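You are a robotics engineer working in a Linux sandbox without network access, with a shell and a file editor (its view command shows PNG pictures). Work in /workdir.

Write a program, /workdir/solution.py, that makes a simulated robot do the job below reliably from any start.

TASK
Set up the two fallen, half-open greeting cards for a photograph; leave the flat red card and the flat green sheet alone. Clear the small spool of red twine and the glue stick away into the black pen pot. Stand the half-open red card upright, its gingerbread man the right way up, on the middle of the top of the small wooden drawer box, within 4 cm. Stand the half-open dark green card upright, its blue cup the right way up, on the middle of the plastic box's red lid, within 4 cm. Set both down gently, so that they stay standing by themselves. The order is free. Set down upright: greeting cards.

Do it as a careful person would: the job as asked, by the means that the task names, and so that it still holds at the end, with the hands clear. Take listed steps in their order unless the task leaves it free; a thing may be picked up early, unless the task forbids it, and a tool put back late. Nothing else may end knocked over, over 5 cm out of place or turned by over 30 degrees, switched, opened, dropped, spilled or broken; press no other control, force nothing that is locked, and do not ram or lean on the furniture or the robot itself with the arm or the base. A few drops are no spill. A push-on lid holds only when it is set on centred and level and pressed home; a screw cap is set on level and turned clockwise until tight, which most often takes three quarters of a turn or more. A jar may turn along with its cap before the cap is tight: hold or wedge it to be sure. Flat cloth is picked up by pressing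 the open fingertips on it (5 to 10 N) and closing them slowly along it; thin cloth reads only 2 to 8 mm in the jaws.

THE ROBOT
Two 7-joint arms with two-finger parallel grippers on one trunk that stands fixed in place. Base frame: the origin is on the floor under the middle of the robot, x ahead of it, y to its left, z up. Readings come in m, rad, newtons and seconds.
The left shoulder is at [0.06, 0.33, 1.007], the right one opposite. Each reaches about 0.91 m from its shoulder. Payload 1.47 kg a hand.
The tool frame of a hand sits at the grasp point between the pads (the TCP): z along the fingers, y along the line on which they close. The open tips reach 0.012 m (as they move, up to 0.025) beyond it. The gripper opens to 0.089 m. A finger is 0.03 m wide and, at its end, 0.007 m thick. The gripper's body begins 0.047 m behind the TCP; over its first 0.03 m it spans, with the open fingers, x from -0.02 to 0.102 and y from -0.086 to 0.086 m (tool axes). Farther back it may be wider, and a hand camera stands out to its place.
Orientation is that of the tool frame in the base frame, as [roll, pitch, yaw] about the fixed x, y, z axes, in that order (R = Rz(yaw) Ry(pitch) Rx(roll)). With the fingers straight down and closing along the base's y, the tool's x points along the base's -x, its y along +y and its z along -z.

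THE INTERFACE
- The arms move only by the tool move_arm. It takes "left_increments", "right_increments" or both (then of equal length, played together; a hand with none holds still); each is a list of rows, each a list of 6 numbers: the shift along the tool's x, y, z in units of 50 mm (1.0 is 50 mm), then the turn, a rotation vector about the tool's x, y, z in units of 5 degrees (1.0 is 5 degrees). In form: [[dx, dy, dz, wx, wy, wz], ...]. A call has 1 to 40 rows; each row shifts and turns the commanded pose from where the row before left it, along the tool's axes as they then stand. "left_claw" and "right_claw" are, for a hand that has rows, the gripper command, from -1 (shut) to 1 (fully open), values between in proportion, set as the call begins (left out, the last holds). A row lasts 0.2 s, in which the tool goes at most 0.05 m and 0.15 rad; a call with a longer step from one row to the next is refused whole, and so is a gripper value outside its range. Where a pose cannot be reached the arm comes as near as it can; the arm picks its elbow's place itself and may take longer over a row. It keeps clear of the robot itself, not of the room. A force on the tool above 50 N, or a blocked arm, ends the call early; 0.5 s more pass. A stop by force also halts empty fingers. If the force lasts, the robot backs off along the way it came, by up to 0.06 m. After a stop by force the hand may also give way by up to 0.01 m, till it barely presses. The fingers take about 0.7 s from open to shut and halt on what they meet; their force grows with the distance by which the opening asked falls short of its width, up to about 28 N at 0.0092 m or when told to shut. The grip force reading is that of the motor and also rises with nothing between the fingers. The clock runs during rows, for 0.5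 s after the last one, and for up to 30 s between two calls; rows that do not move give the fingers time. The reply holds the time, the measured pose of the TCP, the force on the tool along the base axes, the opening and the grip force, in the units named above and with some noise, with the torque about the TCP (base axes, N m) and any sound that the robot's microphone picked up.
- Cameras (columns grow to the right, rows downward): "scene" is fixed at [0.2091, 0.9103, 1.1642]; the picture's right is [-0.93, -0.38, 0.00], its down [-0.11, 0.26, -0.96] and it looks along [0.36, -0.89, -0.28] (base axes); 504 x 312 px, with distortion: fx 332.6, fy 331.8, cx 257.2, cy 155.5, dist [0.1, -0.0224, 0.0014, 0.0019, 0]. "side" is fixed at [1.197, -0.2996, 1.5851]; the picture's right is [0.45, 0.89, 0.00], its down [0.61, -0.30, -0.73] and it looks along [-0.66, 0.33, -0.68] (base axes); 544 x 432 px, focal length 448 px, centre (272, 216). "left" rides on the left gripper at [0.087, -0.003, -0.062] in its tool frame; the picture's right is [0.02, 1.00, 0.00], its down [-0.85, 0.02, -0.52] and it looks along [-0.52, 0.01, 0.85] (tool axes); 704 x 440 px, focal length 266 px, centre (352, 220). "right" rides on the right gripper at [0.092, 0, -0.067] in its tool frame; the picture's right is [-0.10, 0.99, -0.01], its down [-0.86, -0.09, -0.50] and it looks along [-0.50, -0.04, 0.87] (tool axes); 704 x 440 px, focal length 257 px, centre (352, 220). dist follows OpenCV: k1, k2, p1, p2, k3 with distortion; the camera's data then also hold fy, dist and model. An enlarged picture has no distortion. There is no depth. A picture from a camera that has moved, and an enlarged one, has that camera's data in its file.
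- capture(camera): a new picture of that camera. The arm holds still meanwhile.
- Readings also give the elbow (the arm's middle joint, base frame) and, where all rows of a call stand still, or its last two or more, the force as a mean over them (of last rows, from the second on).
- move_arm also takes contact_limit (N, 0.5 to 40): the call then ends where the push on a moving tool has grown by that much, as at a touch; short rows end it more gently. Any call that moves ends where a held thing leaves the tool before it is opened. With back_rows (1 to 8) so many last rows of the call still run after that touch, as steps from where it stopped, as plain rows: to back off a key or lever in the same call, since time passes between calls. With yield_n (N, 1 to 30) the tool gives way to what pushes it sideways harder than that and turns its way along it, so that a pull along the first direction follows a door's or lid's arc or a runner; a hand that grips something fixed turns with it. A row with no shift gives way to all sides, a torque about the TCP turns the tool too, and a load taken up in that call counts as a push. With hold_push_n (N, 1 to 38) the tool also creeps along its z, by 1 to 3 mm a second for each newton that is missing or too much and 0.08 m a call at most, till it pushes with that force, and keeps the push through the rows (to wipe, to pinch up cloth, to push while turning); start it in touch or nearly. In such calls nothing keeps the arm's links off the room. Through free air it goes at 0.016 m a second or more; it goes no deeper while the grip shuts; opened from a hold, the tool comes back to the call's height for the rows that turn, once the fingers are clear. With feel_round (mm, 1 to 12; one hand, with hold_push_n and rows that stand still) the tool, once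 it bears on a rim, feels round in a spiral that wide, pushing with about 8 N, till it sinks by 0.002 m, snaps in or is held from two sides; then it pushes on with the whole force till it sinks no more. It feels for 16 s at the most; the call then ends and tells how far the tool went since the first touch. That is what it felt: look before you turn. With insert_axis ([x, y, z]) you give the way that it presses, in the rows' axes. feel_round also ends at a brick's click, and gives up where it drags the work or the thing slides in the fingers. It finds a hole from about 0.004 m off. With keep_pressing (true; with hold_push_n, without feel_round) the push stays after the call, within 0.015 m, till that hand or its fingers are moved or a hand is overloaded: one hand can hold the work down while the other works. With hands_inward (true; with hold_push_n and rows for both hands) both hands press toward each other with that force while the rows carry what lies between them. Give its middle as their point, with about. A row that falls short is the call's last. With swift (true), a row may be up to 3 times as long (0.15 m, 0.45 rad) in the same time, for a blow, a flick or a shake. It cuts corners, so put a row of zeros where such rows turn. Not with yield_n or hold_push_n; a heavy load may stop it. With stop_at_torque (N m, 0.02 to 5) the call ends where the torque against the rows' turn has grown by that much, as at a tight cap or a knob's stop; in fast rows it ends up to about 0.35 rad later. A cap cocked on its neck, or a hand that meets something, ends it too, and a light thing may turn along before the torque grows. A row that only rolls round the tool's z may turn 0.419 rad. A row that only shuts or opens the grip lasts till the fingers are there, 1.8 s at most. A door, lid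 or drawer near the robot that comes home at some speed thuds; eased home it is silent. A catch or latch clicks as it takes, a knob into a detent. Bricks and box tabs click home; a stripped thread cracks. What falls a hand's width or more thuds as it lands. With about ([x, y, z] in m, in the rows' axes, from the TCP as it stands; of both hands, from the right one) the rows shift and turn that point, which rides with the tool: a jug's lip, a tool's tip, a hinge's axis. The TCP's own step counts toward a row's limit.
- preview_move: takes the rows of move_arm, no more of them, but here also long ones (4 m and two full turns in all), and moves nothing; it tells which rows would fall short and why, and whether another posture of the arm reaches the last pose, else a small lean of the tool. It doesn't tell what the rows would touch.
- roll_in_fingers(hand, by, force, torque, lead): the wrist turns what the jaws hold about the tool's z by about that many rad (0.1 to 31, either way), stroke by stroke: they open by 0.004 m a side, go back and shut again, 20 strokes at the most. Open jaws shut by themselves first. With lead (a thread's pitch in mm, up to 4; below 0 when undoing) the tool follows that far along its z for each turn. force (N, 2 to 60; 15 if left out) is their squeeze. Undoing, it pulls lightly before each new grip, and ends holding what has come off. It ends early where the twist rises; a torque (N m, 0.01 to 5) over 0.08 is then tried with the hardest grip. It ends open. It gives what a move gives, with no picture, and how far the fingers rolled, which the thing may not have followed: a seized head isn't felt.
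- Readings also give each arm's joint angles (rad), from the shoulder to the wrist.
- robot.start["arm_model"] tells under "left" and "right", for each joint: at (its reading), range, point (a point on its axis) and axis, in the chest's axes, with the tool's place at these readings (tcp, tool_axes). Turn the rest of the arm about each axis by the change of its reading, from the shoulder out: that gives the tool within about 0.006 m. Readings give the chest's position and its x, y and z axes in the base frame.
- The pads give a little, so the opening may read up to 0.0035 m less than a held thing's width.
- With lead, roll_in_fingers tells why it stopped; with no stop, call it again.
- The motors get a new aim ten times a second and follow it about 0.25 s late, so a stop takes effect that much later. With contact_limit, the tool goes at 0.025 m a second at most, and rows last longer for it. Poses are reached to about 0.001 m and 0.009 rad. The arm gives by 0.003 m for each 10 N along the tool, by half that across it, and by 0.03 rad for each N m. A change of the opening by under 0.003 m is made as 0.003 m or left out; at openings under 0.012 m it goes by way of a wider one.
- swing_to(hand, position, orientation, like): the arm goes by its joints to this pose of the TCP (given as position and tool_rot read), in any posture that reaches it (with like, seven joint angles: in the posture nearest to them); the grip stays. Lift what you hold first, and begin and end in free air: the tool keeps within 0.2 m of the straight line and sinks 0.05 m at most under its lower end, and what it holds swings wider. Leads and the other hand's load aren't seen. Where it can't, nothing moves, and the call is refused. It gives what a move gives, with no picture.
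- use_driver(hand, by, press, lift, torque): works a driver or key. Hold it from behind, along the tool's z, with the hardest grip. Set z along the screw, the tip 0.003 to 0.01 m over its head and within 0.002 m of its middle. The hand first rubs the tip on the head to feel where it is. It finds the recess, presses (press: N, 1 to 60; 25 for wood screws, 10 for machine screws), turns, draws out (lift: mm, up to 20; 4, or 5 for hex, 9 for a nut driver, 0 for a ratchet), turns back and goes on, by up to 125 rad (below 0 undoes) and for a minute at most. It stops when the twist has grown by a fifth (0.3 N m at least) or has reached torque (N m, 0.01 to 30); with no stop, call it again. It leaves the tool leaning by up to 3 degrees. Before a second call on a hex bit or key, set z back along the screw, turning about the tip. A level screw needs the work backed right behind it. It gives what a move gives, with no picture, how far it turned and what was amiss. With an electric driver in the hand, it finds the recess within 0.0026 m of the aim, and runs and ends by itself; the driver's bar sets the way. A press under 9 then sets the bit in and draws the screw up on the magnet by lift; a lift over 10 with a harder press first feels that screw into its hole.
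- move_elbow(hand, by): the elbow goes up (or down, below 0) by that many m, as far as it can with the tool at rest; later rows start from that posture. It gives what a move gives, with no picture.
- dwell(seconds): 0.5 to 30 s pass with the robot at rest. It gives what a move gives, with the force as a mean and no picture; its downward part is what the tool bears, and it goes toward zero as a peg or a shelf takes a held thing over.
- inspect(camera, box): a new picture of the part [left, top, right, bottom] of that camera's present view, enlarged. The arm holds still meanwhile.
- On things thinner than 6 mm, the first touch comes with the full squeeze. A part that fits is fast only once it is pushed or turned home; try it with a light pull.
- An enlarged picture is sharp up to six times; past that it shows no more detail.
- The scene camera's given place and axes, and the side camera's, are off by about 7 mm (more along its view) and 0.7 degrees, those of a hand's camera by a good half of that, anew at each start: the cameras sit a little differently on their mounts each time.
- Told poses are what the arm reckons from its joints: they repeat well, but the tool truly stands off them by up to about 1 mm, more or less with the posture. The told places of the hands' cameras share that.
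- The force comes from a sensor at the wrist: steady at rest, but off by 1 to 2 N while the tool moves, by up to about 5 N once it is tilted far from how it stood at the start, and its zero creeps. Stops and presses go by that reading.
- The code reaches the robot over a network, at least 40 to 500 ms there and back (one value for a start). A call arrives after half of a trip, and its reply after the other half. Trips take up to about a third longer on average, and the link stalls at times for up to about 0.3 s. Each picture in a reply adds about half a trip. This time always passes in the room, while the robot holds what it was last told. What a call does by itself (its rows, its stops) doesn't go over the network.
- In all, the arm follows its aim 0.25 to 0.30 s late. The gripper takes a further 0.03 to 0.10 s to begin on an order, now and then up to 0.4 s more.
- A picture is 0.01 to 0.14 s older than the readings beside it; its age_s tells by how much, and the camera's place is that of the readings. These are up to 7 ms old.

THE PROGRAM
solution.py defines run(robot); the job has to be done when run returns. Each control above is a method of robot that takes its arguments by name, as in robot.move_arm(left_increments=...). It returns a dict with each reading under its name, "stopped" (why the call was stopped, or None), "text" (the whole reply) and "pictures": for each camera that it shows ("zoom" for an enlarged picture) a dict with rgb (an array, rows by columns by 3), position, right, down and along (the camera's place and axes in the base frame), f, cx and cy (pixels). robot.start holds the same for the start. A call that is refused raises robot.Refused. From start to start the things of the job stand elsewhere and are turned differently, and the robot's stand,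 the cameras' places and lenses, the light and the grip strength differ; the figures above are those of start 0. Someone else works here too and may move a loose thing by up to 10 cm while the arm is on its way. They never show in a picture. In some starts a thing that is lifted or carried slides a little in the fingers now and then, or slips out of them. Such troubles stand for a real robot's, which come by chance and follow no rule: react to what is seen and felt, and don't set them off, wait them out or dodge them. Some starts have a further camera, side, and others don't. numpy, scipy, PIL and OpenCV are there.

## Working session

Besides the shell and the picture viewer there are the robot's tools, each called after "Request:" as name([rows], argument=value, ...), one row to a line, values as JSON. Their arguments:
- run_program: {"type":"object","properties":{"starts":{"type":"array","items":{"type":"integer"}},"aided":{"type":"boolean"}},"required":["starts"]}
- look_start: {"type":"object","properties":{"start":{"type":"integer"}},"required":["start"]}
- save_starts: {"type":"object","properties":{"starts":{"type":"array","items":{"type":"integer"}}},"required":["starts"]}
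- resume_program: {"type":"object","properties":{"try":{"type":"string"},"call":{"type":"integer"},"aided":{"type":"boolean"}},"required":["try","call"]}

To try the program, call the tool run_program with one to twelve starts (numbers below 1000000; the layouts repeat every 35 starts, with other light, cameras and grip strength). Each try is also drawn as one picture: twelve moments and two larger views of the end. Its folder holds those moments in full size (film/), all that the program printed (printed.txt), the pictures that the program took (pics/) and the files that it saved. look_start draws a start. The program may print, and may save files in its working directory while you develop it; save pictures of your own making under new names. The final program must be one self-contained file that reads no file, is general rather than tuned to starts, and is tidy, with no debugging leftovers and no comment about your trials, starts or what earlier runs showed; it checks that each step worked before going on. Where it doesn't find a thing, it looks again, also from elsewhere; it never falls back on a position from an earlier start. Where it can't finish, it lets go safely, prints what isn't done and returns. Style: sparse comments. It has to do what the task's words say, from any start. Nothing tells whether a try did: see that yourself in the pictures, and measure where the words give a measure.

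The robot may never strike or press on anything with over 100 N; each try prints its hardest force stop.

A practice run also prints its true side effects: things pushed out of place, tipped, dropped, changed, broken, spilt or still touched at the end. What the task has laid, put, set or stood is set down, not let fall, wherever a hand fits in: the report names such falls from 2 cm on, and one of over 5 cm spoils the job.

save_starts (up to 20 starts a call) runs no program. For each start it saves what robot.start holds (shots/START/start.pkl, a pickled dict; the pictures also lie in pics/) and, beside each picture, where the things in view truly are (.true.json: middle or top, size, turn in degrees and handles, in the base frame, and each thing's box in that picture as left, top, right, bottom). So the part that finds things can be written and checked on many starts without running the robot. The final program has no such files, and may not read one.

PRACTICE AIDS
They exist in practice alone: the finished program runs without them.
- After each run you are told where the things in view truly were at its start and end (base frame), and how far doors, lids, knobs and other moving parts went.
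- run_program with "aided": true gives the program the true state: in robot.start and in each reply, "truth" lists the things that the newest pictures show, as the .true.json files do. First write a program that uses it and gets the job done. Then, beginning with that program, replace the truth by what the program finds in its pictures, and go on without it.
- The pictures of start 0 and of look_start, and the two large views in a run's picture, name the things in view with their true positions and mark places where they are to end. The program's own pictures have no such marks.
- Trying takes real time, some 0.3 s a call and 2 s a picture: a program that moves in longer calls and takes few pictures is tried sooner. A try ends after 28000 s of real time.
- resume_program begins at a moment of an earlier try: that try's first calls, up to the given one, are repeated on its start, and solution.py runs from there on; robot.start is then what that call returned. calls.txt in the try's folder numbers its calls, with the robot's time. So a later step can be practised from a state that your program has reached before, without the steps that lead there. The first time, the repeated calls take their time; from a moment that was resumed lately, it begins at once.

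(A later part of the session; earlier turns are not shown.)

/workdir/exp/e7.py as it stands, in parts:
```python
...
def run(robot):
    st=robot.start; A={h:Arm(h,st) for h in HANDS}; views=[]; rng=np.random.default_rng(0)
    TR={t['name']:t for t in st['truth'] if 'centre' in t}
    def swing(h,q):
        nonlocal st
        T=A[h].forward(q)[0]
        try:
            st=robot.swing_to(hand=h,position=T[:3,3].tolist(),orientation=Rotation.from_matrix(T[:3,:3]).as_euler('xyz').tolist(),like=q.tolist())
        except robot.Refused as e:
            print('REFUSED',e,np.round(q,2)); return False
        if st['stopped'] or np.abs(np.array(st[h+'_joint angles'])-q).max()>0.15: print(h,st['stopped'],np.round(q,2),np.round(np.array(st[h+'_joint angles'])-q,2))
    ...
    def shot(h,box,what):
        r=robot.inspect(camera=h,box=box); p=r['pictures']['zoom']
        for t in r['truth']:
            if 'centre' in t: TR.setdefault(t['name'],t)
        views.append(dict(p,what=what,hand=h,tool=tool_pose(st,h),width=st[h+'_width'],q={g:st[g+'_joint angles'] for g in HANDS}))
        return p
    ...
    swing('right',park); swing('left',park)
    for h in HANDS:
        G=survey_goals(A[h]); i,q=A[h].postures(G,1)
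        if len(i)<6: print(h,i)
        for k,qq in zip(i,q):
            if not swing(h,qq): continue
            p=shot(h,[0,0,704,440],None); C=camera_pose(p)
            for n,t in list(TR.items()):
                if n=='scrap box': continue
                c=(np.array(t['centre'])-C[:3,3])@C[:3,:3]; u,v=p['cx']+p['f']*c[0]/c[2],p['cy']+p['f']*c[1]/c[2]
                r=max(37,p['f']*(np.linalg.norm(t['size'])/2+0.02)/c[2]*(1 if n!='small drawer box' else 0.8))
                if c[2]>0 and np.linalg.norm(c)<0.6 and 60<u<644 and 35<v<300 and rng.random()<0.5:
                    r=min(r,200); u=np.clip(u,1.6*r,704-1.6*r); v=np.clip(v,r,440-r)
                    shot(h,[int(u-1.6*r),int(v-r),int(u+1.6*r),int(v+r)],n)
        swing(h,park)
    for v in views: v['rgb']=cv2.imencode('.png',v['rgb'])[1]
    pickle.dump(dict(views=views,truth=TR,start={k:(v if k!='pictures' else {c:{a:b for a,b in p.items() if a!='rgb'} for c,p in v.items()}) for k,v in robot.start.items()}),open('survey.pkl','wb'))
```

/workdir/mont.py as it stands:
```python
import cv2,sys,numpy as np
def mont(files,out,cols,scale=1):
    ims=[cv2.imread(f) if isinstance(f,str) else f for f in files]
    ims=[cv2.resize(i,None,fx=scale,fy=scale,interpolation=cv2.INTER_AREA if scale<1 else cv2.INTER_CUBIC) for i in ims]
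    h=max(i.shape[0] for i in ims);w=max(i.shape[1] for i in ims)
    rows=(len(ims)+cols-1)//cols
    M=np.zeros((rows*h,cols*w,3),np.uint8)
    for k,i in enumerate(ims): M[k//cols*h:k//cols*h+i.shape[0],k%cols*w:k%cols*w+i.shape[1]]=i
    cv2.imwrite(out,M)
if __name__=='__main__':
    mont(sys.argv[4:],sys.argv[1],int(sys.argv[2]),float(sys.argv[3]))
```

Request:
run_program(starts=[0,1,2,3,4,5], aided=true)

```text
start 0: the program crashed; ended at 14 s after 9 calls; force stops 0; side effects: none; picture: runs/011_start0/film.png
truly, at the start (base frame, m): twine spool middle [0.63, 0.205, 0.78], turned -84.0 degrees; pen pot middle [0.744, 0.196, 0.819], turned 53.0 degrees; glue stick middle [0.493, 0.501, 0.812], turned 122.0 degrees; gingerbread greeting card middle [0.522, 0.16, 0.792], turned -61.0 degrees; small drawer box middle [0.804, -0.01, 0.828], turned -80.0 degrees; cocoa thank-you card middle [0.577, -0.283, 0.792], turned -59.0 degrees; lid middle [0.579, -0.023, 0.823], turned -89.0 degrees; scrap box middle [0.579, -0.023, 0.794], turned -89.0 degrees
truly, at the end (base frame, m): twine spool middle [0.63, 0.205, 0.78], turned -84.0 degrees; pen pot middle [0.744, 0.196, 0.819], turned 53.0 degrees; glue stick middle [0.493, 0.501, 0.812], turned 122.0 degrees; gingerbread greeting card middle [0.522, 0.16, 0.792], turned -61.0 degrees; small drawer box middle [0.804, -0.01, 0.828], turned -80.0 degrees; cocoa thank-you card middle [0.577, -0.283, 0.792], turned -59.0 degrees; lid middle [0.579, -0.023, 0.823], turned -89.0 degrees; cocoa card middle [0.761, 0.462, 0.772], turned -82.0 degrees; pull tab middle [0.792, 0.389, 0.772], slid to 0.0 (shut 0.0, open 0.012); buttons drawer middle [0.778, 0.08, 0.849], slid to 0.0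 (shut 0.0, open 0.095)
truly, parts that move: pull tab slides from 0 (shut) to 12 (open) mm: 0 at the start, 0 to 0 on the way, 0 at the end; buttons drawer slides from 0 (shut) to 95 (open) mm: 0 at the start, 0 to 0 on the way, 0 at the end
Traceback (most recent call last):
  File "solution.py", line 252, in run
    r=max(37,p['f']*(np.linalg.norm(t['size'])/2+0.02)/c[2]*(1 if n!='small drawer box' else 0.8))
                                    ~^^^^^^^^
KeyError: 'size'

start 1: the program crashed; ended at 15 s after 12 calls; force stops 0; side effects: none; picture: runs/011_start1/film.png
truly, at the start (base frame, m): twine spool middle [0.662, 0.026, 0.774], turned -96.0 degrees; pen pot middle [0.869, 0.045, 0.814], turned 7.0 degrees; glue stick middle [0.529, 0.031, 0.807], turned -6.0 degrees; gingerbread greeting card middle [0.589, -0.027, 0.804], turned -81.0 degrees; small drawer box middle [0.774, -0.228, 0.822], turned -85.0 degrees; cocoa thank-you card middle [0.505, -0.438, 0.787], turned -72.0 degrees; lid middle [0.544, -0.193, 0.818], turned -92.0 degrees
truly, at the end (base frame, m): twine spool middle [0.662, 0.026, 0.774], turned -96.0 degrees; pen pot middle [0.869, 0.045, 0.814], turned 7.0 degrees; glue stick middle [0.529, 0.031, 0.807], turned -6.0 degrees; gingerbread greeting card middle [0.589, -0.027, 0.804], turned -81.0 degrees; small drawer box middle [0.774, -0.228, 0.822], turned -85.0 degrees; cocoa thank-you card middle [0.505, -0.438, 0.787], turned -72.0 degrees; lid middle [0.544, -0.193, 0.818], turned -92.0 degrees; buttons drawer middle [0.756, -0.136, 0.843], slid to 0.0 (shut 0.0, open 0.095); foam drawer middle [0.756, -0.136, 0.782], slid to 0.0 (shut 0.0, open 0.095); bells drawer middle [0.764, -0.229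, 0.843], slid to 0.0 (shut 0.0, open 0.095); mobile phone middle [0.897, 0.193, 1.443], turned -96.0 degrees; scrap box middle [0.544, -0.193, 0.789], turned -92.0 degrees; pull tab middle [0.859, 0.171, 0.766], slid to 0.0 (shut 0.0, open 0.012)
truly, parts that move: buttons drawer slides from 0 (shut) to 95 (open) mm: 0 at the start, 0 to 0 on the way, 0 at the end; foam drawer slides from 0 (shut) to 95 (open) mm: 0 at the start, 0 to 0 on the way, 0 at the end; bells drawer slides from 0 (shut) to 95 (open) mm: 0 at the start, 0 to 0 on the way, 0 at the end; pull tab slides from 0 (shut) to 12 (open) mm: 0 at the start, 0 to 0 on the way, 0 at the end
Traceback (most recent call last):
  File "solution.py", line 252, in run
    r=max(37,p['f']*(np.linalg.norm(t['size'])/2+0.02)/c[2]*(1 if n!='small drawer box' else 0.8))
                                    ~^^^^^^^^
KeyError: 'size'

start 2: the program crashed; ended at 14 s after 9 calls; force stops 0; side effects: none; picture: runs/011_start2/film.png
truly, at the start (base frame, m): twine spool middle [0.598, 0.14, 0.773], turned -89.0 degrees; pen pot middle [0.809, 0.172, 0.813], turned 81.0 degrees; glue stick middle [0.441, 0.246, 0.806], turned -148.0 degrees; gingerbread greeting card middle [0.486, 0.105, 0.786], turned -66.0 degrees; small drawer box middle [0.751, -0.094, 0.821], turned -80.0 degrees; cocoa thank-you card middle [0.504, -0.341, 0.786], turned -64.0 degrees; lid middle [0.52, -0.101, 0.817], turned -89.0 degrees; scrap box middle [0.52, -0.101, 0.788], turned -89.0 degrees
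truly, at the end (base frame, m): twine spool middle [0.598, 0.14, 0.773], turned -89.0 degrees; pen pot middle [0.809, 0.172, 0.813], turned 81.0 degrees; glue stick middle [0.441, 0.246, 0.806], turned -148.0 degrees; gingerbread greeting card middle [0.486, 0.105, 0.786], turned -66.0 degrees; small drawer box middle [0.751, -0.094, 0.821], turned -80.0 degrees; cocoa thank-you card middle [0.504, -0.341, 0.786], turned -64.0 degrees; lid middle [0.52, -0.101, 0.817], turned -89.0 degrees; cocoa card middle [0.749, 0.386, 0.765], turned -87.0 degrees; pull tab middle [0.774, 0.31, 0.765], slid to 0.0 (shut 0.0, open 0.012); glass craft mat middle [0.823, 0.377, 0.761], turned -89.0 degrees
truly, parts that move: pull tab slides from 0 (shut) to 12 (open) mm: 0 at the start, 0 to 0 on the way, 0 at the end
Traceback (most recent call last):
  File "solution.py", line 252, in run
    r=max(37,p['f']*(np.linalg.norm(t['size'])/2+0.02)/c[2]*(1 if n!='small drawer box' else 0.8))
                                    ~^^^^^^^^
KeyError: 'size'

start 3: the program crashed; ended at 13 s after 9 calls; force stops 0; side effects: none; picture: runs/011_start3/film.png
truly, at the start (base frame, m): twine spool middle [0.654, 0.193, 0.773], turned -85.0 degrees; pen pot middle [0.777, 0.182, 0.812], turned -10.0 degrees; glue stick middle [0.494, 0.251, 0.805], turned -156.0 degrees; gingerbread greeting card middle [0.545, 0.149, 0.785], turned -61.0 degrees; small drawer box middle [0.83, -0.022, 0.821], turned -83.0 degrees; cocoa thank-you card middle [0.596, -0.294, 0.785], turned -60.0 degrees; lid middle [0.588, -0.051, 0.816], turned -85.0 degrees
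truly, at the end (base frame, m): twine spool middle [0.654, 0.193, 0.773], turned -85.0 degrees; pen pot middle [0.777, 0.182, 0.812], turned -10.0 degrees; glue stick middle [0.494, 0.251, 0.805], turned -156.0 degrees; gingerbread greeting card middle [0.545, 0.149, 0.785], turned -61.0 degrees; small drawer box middle [0.83, -0.022, 0.821], turned -83.0 degrees; cocoa thank-you card middle [0.596, -0.294, 0.785], turned -60.0 degrees; lid middle [0.588, -0.051, 0.816], turned -85.0 degrees; cocoa card middle [0.787, 0.449, 0.765], turned -83.0 degrees; pull tab middle [0.818, 0.375, 0.764], slid to 0.0 (shut 0.0, open 0.012)
truly, parts that move: pull tab slides from 0 (shut) to 12 (open) mm: 0 at the start, 0 to 0 on the way, 0 at the end; buttons drawer slides from 0 (shut) to 95 (open) mm: 0 at the start, 0 to 0 on the way, 0 at the end
Traceback (most recent call last):
  File "solution.py", line 252, in run
    r=max(37,p['f']*(np.linalg.norm(t['size'])/2+0.02)/c[2]*(1 if n!='small drawer box' else 0.8))
                                    ~^^^^^^^^
KeyError: 'size'

start 4: the program crashed; ended at 17 s after 9 calls; force stops 0; side effects: none; picture: runs/011_start4/film.png
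truly, at the start (base frame, m): twine spool middle [0.65, 0.134, 0.776], turned -88.0 degrees; pen pot middle [0.86, 0.2, 0.816], turned 108.0 degrees; glue stick middle [0.464, 0.117, 0.809], turned 162.0 degrees; gingerbread greeting card middle [0.555, 0.103, 0.789], turned -79.0 degrees; small drawer box middle [0.806, -0.096, 0.824], turned -84.0 degrees; cocoa thank-you card middle [0.562, -0.349, 0.789], turned -64.0 degrees; lid middle [0.583, -0.094, 0.82], turned -71.0 degrees; scrap box middle [0.583, -0.094, 0.791], turned -71.0 degrees
truly, at the end (base frame, m): twine spool middle [0.65, 0.134, 0.776], turned -88.0 degrees; pen pot middle [0.86, 0.2, 0.816], turned 108.0 degrees; glue stick middle [0.464, 0.117, 0.809], turned 162.0 degrees; gingerbread greeting card middle [0.555, 0.103, 0.789], turned -79.0 degrees; small drawer box middle [0.806, -0.096, 0.824], turned -84.0 degrees; cocoa thank-you card middle [0.562, -0.349, 0.789], turned -64.0 degrees; lid middle [0.583, -0.094, 0.82], turned -71.0 degrees; cocoa card middle [0.799, 0.381, 0.768], turned -86.0 degrees
truly, parts that move: pull tab slides from 0 (shut) to 12 (open) mm: 0 at the start, 0 to 0 on the way, 0 at the end
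Traceback (most recent call last):
  File "solution.py", line 252, in run
    r=max(37,p['f']*(np.linalg.norm(t['size'])/2+0.02)/c[2]*(1 if n!='small drawer box' else 0.8))
                                    ~^^^^^^^^
KeyError: 'size'

start 5: the program crashed; ended at 9 s after 7 calls; force stops 0; side effects: none; picture: runs/011_start5/film.png
truly, at the start (base frame, m): twine spool middle [0.457, 0.487, 0.77], turned -52.0 degrees; pen pot middle [0.59, 0.685, 0.81], turned -110.0 degrees; glue stick middle [0.131, 0.552, 0.803], turned 123.0 degrees; gingerbread greeting card middle [0.39, 0.392, 0.782], turned -29.0 degrees; small drawer box middle [0.721, 0.395, 0.818], turned -45.0 degrees; cocoa thank-you card middle [0.672, 0.047, 0.782], turned -27.0 degrees; lid middle [0.54, 0.267, 0.813], turned -48.0 degrees; buttons drawer middle [0.648, 0.455, 0.839], slid to 0.0 (shut 0.0, open 0.095); scrap box middle [0.54, 0.267, 0.784], turned -48.0 degrees; foam drawer middle [0.648, 0.455, 0.778], slid to 0.0 (shut 0.0, open 0.095); bells drawer middle [0.714, 0.388, 0.839], slid to 0.0 (shut 0.0, open 0.095)
truly, at the end (base frame, m): twine spool middle [0.457, 0.487, 0.77], turned -52.0 degrees; pen pot middle [0.59, 0.685, 0.81], turned -110.0 degrees; glue stick middle [0.131, 0.552, 0.803], turned 123.0 degrees; gingerbread greeting card middle [0.39, 0.392, 0.782], turned -29.0 degrees; small drawer box middle [0.721, 0.395, 0.818], turned -45.0 degrees; cocoa thank-you card middle [0.672, 0.047, 0.782], turned -27.0 degrees; lid middle [0.54, 0.267, 0.813], turned -48.0 degrees
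truly, parts that move: buttons drawer slides from 0 (shut) to 95 (open) mm: 0 at the start, 0 to 0 on the way, 0 at the end; foam drawer slides from 0 (shut) to 95 (open) mm: 0 at the start, 0 to 0 on the way, 0 at the end; bells drawer slides from 0 (shut) to 95 (open) mm: 0 at the start, 0 to 0 on the way, 0 at the end
Traceback (most recent call last):
  File "solution.py", line 252, in run
    r=max(37,p['f']*(np.linalg.norm(t['size'])/2+0.02)/c[2]*(1 if n!='small drawer box' else 0.8))
                                    ~^^^^^^^^
KeyError: 'size'
```

```bash
cd /workdir; sed -i "s/if 'centre' in t: TR.setdefault/if 'size' in t: TR.setdefault/; s/for t in st\['truth'\] if 'centre' in t}/for t in st['truth'] if 'size' in t}/; s/if n=='scrap box': continue/if n.split()[0] not in ('twine','pen','glue','gingerbread','small','lid') and 'thank' not in n or n=='twine drawer': continue/" exp/e7.py; cat src/a_head.py src/b_arm.py exp/e7.py > solution.py; rm -rf runs/011*; python3 mont.py v/a.png 2 1.6 shots/1/pics/000_scene.png shots/1/pics/000_side.png shots/5/pics/000_scene.png shots/30/pics/000_scene.png 2>&1 || ls shots/1/pics
```

```text
(no output)
```

Request:
run_program(starts=[0,1,4,5], aided=true)

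```text
start 0: the program ran to its end; ended at 54 s after 47 calls; force stops 0; side effects: none; picture: runs/012_start0/film.png
truly, at the start (base frame, m): twine spool middle [0.63, 0.205, 0.78], turned -84.0 degrees; pen pot middle [0.744, 0.196, 0.819], turned 53.0 degrees; glue stick middle [0.493, 0.501, 0.812], turned 122.0 degrees; gingerbread greeting card middle [0.522, 0.16, 0.792], turned -61.0 degrees; small drawer box middle [0.804, -0.01, 0.828], turned -80.0 degrees; cocoa thank-you card middle [0.577, -0.283, 0.792], turned -59.0 degrees; lid middle [0.579, -0.023, 0.823], turned -89.0 degrees; scrap box middle [0.579, -0.023, 0.794], turned -89.0 degrees
truly, at the end (base frame, m): twine spool middle [0.63, 0.205, 0.78], turned -84.0 degrees; pen pot middle [0.744, 0.196, 0.819], turned 53.0 degrees; glue stick middle [0.493, 0.501, 0.812], turned 122.0 degrees; gingerbread greeting card middle [0.522, 0.16, 0.792], turned -61.0 degrees; small drawer box middle [0.804, -0.01, 0.828], turned -80.0 degrees; cocoa thank-you card middle [0.577, -0.283, 0.792], turned -59.0 degrees; lid middle [0.579, -0.023, 0.823], turned -89.0 degrees
truly, parts that move: pull tab slides from 0 (shut) to 12 (open) mm: 0 at the start, 0 to 0 on the way, 0 at the end; buttons drawer slides from 0 (shut) to 95 (open) mm: 0 at the start, 0 to 0 on the way, 0 at the end; bells drawer slides from 0 (shut) to 95 (open) mm: 0 at the start, 0 to 0 on the way, 0 at the end; twine drawer slides from 0 (shut) to 95 (open) mm: 0 at the start, 0 to 0 on the way, 0 at the end; foam drawer slides from 0 (shut) to 95 (open) mm: 0 at the start, 0 to 0 on the way, 0 at the end; gems drawer slides from 0 (shut) to 95 (open) mm: 0 at the start, 0 to 0 on the way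, 0 at the end; spare drawer slides from 0 (shut) to 95 (open) mm: 0 at the start, 0 to 0 on the way, 0 at the end

start 1: the program ran to its end; ended at 46 s after 45 calls; force stops 0; side effects: none; picture: runs/012_start1/film.png
truly, at the start (base frame, m): twine spool middle [0.662, 0.026, 0.774], turned -96.0 degrees; pen pot middle [0.869, 0.045, 0.814], turned 7.0 degrees; glue stick middle [0.529, 0.031, 0.807], turned -6.0 degrees; gingerbread greeting card middle [0.589, -0.027, 0.804], turned -81.0 degrees; small drawer box middle [0.774, -0.228, 0.822], turned -85.0 degrees; cocoa thank-you card middle [0.505, -0.438, 0.787], turned -72.0 degrees; lid middle [0.544, -0.193, 0.818], turned -92.0 degrees
truly, at the end (base frame, m): twine spool middle [0.662, 0.026, 0.774], turned -96.0 degrees; pen pot middle [0.869, 0.045, 0.814], turned 7.0 degrees; glue stick middle [0.529, 0.031, 0.807], turned -6.0 degrees; gingerbread greeting card middle [0.589, -0.027, 0.804], turned -81.0 degrees; small drawer box middle [0.774, -0.228, 0.822], turned -85.0 degrees; cocoa thank-you card middle [0.505, -0.438, 0.787], turned -72.0 degrees; lid middle [0.544, -0.193, 0.818], turned -92.0 degrees
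truly, parts that move: buttons drawer slides from 0 (shut) to 95 (open) mm: 0 at the start, 0 to 0 on the way, 0 at the end; foam drawer slides from 0 (shut) to 95 (open) mm: 0 at the start, 0 to 0 on the way, 0 at the end; bells drawer slides from 0 (shut) to 95 (open) mm: 0 at the start, 0 to 0 on the way, 0 at the end; pull tab slides from 0 (shut) to 12 (open) mm: 0 at the start, 0 to 0 on the way, 0 at the end; twine drawer slides from 0 (shut) to 95 (open) mm: 0 at the start, 0 to 0 on the way, 0 at the end; spare drawer slides from 0 (shut) to 95 (open) mm: 0 at the start, 0 to 0 on the way, 0 at the end; gems drawer slides from 0 (shut) to 95 (open) mm: 0 at the start, 0 to 0 on the way, 0 at the end

start 4: the program ran to its end; ended at 71 s after 45 calls; force stops 0; side effects: none; picture: runs/012_start4/film.png
truly, at the start (base frame, m): twine spool middle [0.65, 0.134, 0.776], turned -88.0 degrees; pen pot middle [0.86, 0.2, 0.816], turned 108.0 degrees; glue stick middle [0.464, 0.117, 0.809], turned 162.0 degrees; gingerbread greeting card middle [0.555, 0.103, 0.789], turned -79.0 degrees; small drawer box middle [0.806, -0.096, 0.824], turned -84.0 degrees; cocoa thank-you card middle [0.562, -0.349, 0.789], turned -64.0 degrees; lid middle [0.583, -0.094, 0.82], turned -71.0 degrees; scrap box middle [0.583, -0.094, 0.791], turned -71.0 degrees
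truly, at the end (base frame, m): twine spool middle [0.65, 0.134, 0.776], turned -88.0 degrees; pen pot middle [0.86, 0.2, 0.816], turned 108.0 degrees; glue stick middle [0.464, 0.117, 0.809], turned 162.0 degrees; gingerbread greeting card middle [0.555, 0.103, 0.789], turned -79.0 degrees; small drawer box middle [0.806, -0.096, 0.824], turned -84.0 degrees; cocoa thank-you card middle [0.562, -0.349, 0.789], turned -64.0 degrees; lid middle [0.583, -0.094, 0.82], turned -71.0 degrees
truly, parts that move: pull tab slides from 0 (shut) to 12 (open) mm: 0 at the start, 0 to 0 on the way, 0 at the end; buttons drawer slides from 0 (shut) to 95 (open) mm: 0 at the start, 0 to 0 on the way, 0 at the end; bells drawer slides from 0 (shut) to 95 (open) mm: 0 at the start, 0 to 0 on the way, 0 at the end; foam drawer slides from 0 (shut) to 95 (open) mm: 0 at the start, 0 to 0 on the way, 0 at the end; twine drawer slides from 0 (shut) to 95 (open) mm: 0 at the start, 0 to 0 on the way, 0 at the end; gems drawer slides from 0 (shut) to 95 (open) mm: 0 at the start, 0 to 0 on the way, 0 at the end; spare drawer slides from 0 (shut) to 95 (open) mm: 0 at the start, 0 to 0 on the way, 0 at the end

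start 5: the program ran to its end; ended at 50 s after 39 calls; force stops 0; side effects: none; picture: runs/012_start5/film.png
truly, at the start (base frame, m): twine spool middle [0.457, 0.487, 0.77], turned -52.0 degrees; pen pot middle [0.59, 0.685, 0.81], turned -110.0 degrees; glue stick middle [0.131, 0.552, 0.803], turned 123.0 degrees; gingerbread greeting card middle [0.39, 0.392, 0.782], turned -29.0 degrees; small drawer box middle [0.721, 0.395, 0.818], turned -45.0 degrees; cocoa thank-you card middle [0.672, 0.047, 0.782], turned -27.0 degrees; lid middle [0.54, 0.267, 0.813], turned -48.0 degrees; buttons drawer middle [0.648, 0.455, 0.839], slid to 0.0 (shut 0.0, open 0.095); scrap box middle [0.54, 0.267, 0.784], turned -48.0 degrees; foam drawer middle [0.648, 0.455, 0.778], slid to 0.0 (shut 0.0, open 0.095); bells drawer middle [0.714, 0.388, 0.839], slid to 0.0 (shut 0.0, open 0.095)
truly, at the end (base frame, m): twine spool middle [0.457, 0.487, 0.77], turned -52.0 degrees; pen pot middle [0.59, 0.685, 0.81], turned -110.0 degrees; glue stick middle [0.131, 0.552, 0.803], turned 123.0 degrees; gingerbread greeting card middle [0.39, 0.392, 0.782], turned -29.0 degrees; small drawer box middle [0.721, 0.395, 0.818], turned -45.0 degrees; cocoa thank-you card middle [0.672, 0.047, 0.782], turned -27.0 degrees; lid middle [0.54, 0.267, 0.813], turned -48.0 degrees
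truly, parts that move: buttons drawer slides from 0 (shut) to 95 (open) mm: 0 at the start, 0 to 0 on the way, 0 at the end; foam drawer slides from 0 (shut) to 95 (open) mm: 0 at the start, 0 to 0 on the way, 0 at the end; bells drawer slides from 0 (shut) to 95 (open) mm: 0 at the start, 0 to 0 on the way, 0 at the end; twine drawer slides from 0 (shut) to 95 (open) mm: 0 at the start, 0 to 0 on the way, 0 at the end; gems drawer slides from 0 (shut) to 95 (open) mm: 0 at the start, 0 to 0 on the way, 0 at the end; spare drawer slides from 0 (shut) to 95 (open) mm: 0 at the start, 0 to 0 on the way, 0 at the end
```

```bash
cd /workdir; mkdir -p data; for s in 0 1 4 5; do cp runs/012_start$s/survey.pkl data/$s.pkl; done; python3 - <<'E'
import pickle,cv2,numpy as np
from mont import mont
by={}
for s in (0,1,4,5):
    d=pickle.load(open(f'data/{s}.pkl','rb'))
    for v in d['views']:
        if v['what']: by.setdefault(v['what'],[]).append(cv2.imdecode(v['rgb'],1)[...,::-1])
print({k:len(v) for k,v in by.items()})
ims=[]
for k in ('twine spool','glue stick','pen pot','lid','small drawer box'):
    L=by[k]; idx=np.linspace(0,len(L)-1,5).astype(int); ims+=[L[i] for i in idx]
mont(ims,'v/z.png',5,0.56)
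E
```

```text
{'twine spool': 10, 'pen pot': 6, 'gingerbread greeting card': 14, 'small drawer box': 4, 'lid': 11, 'glue stick': 8, 'cocoa thank-you card': 11}
```

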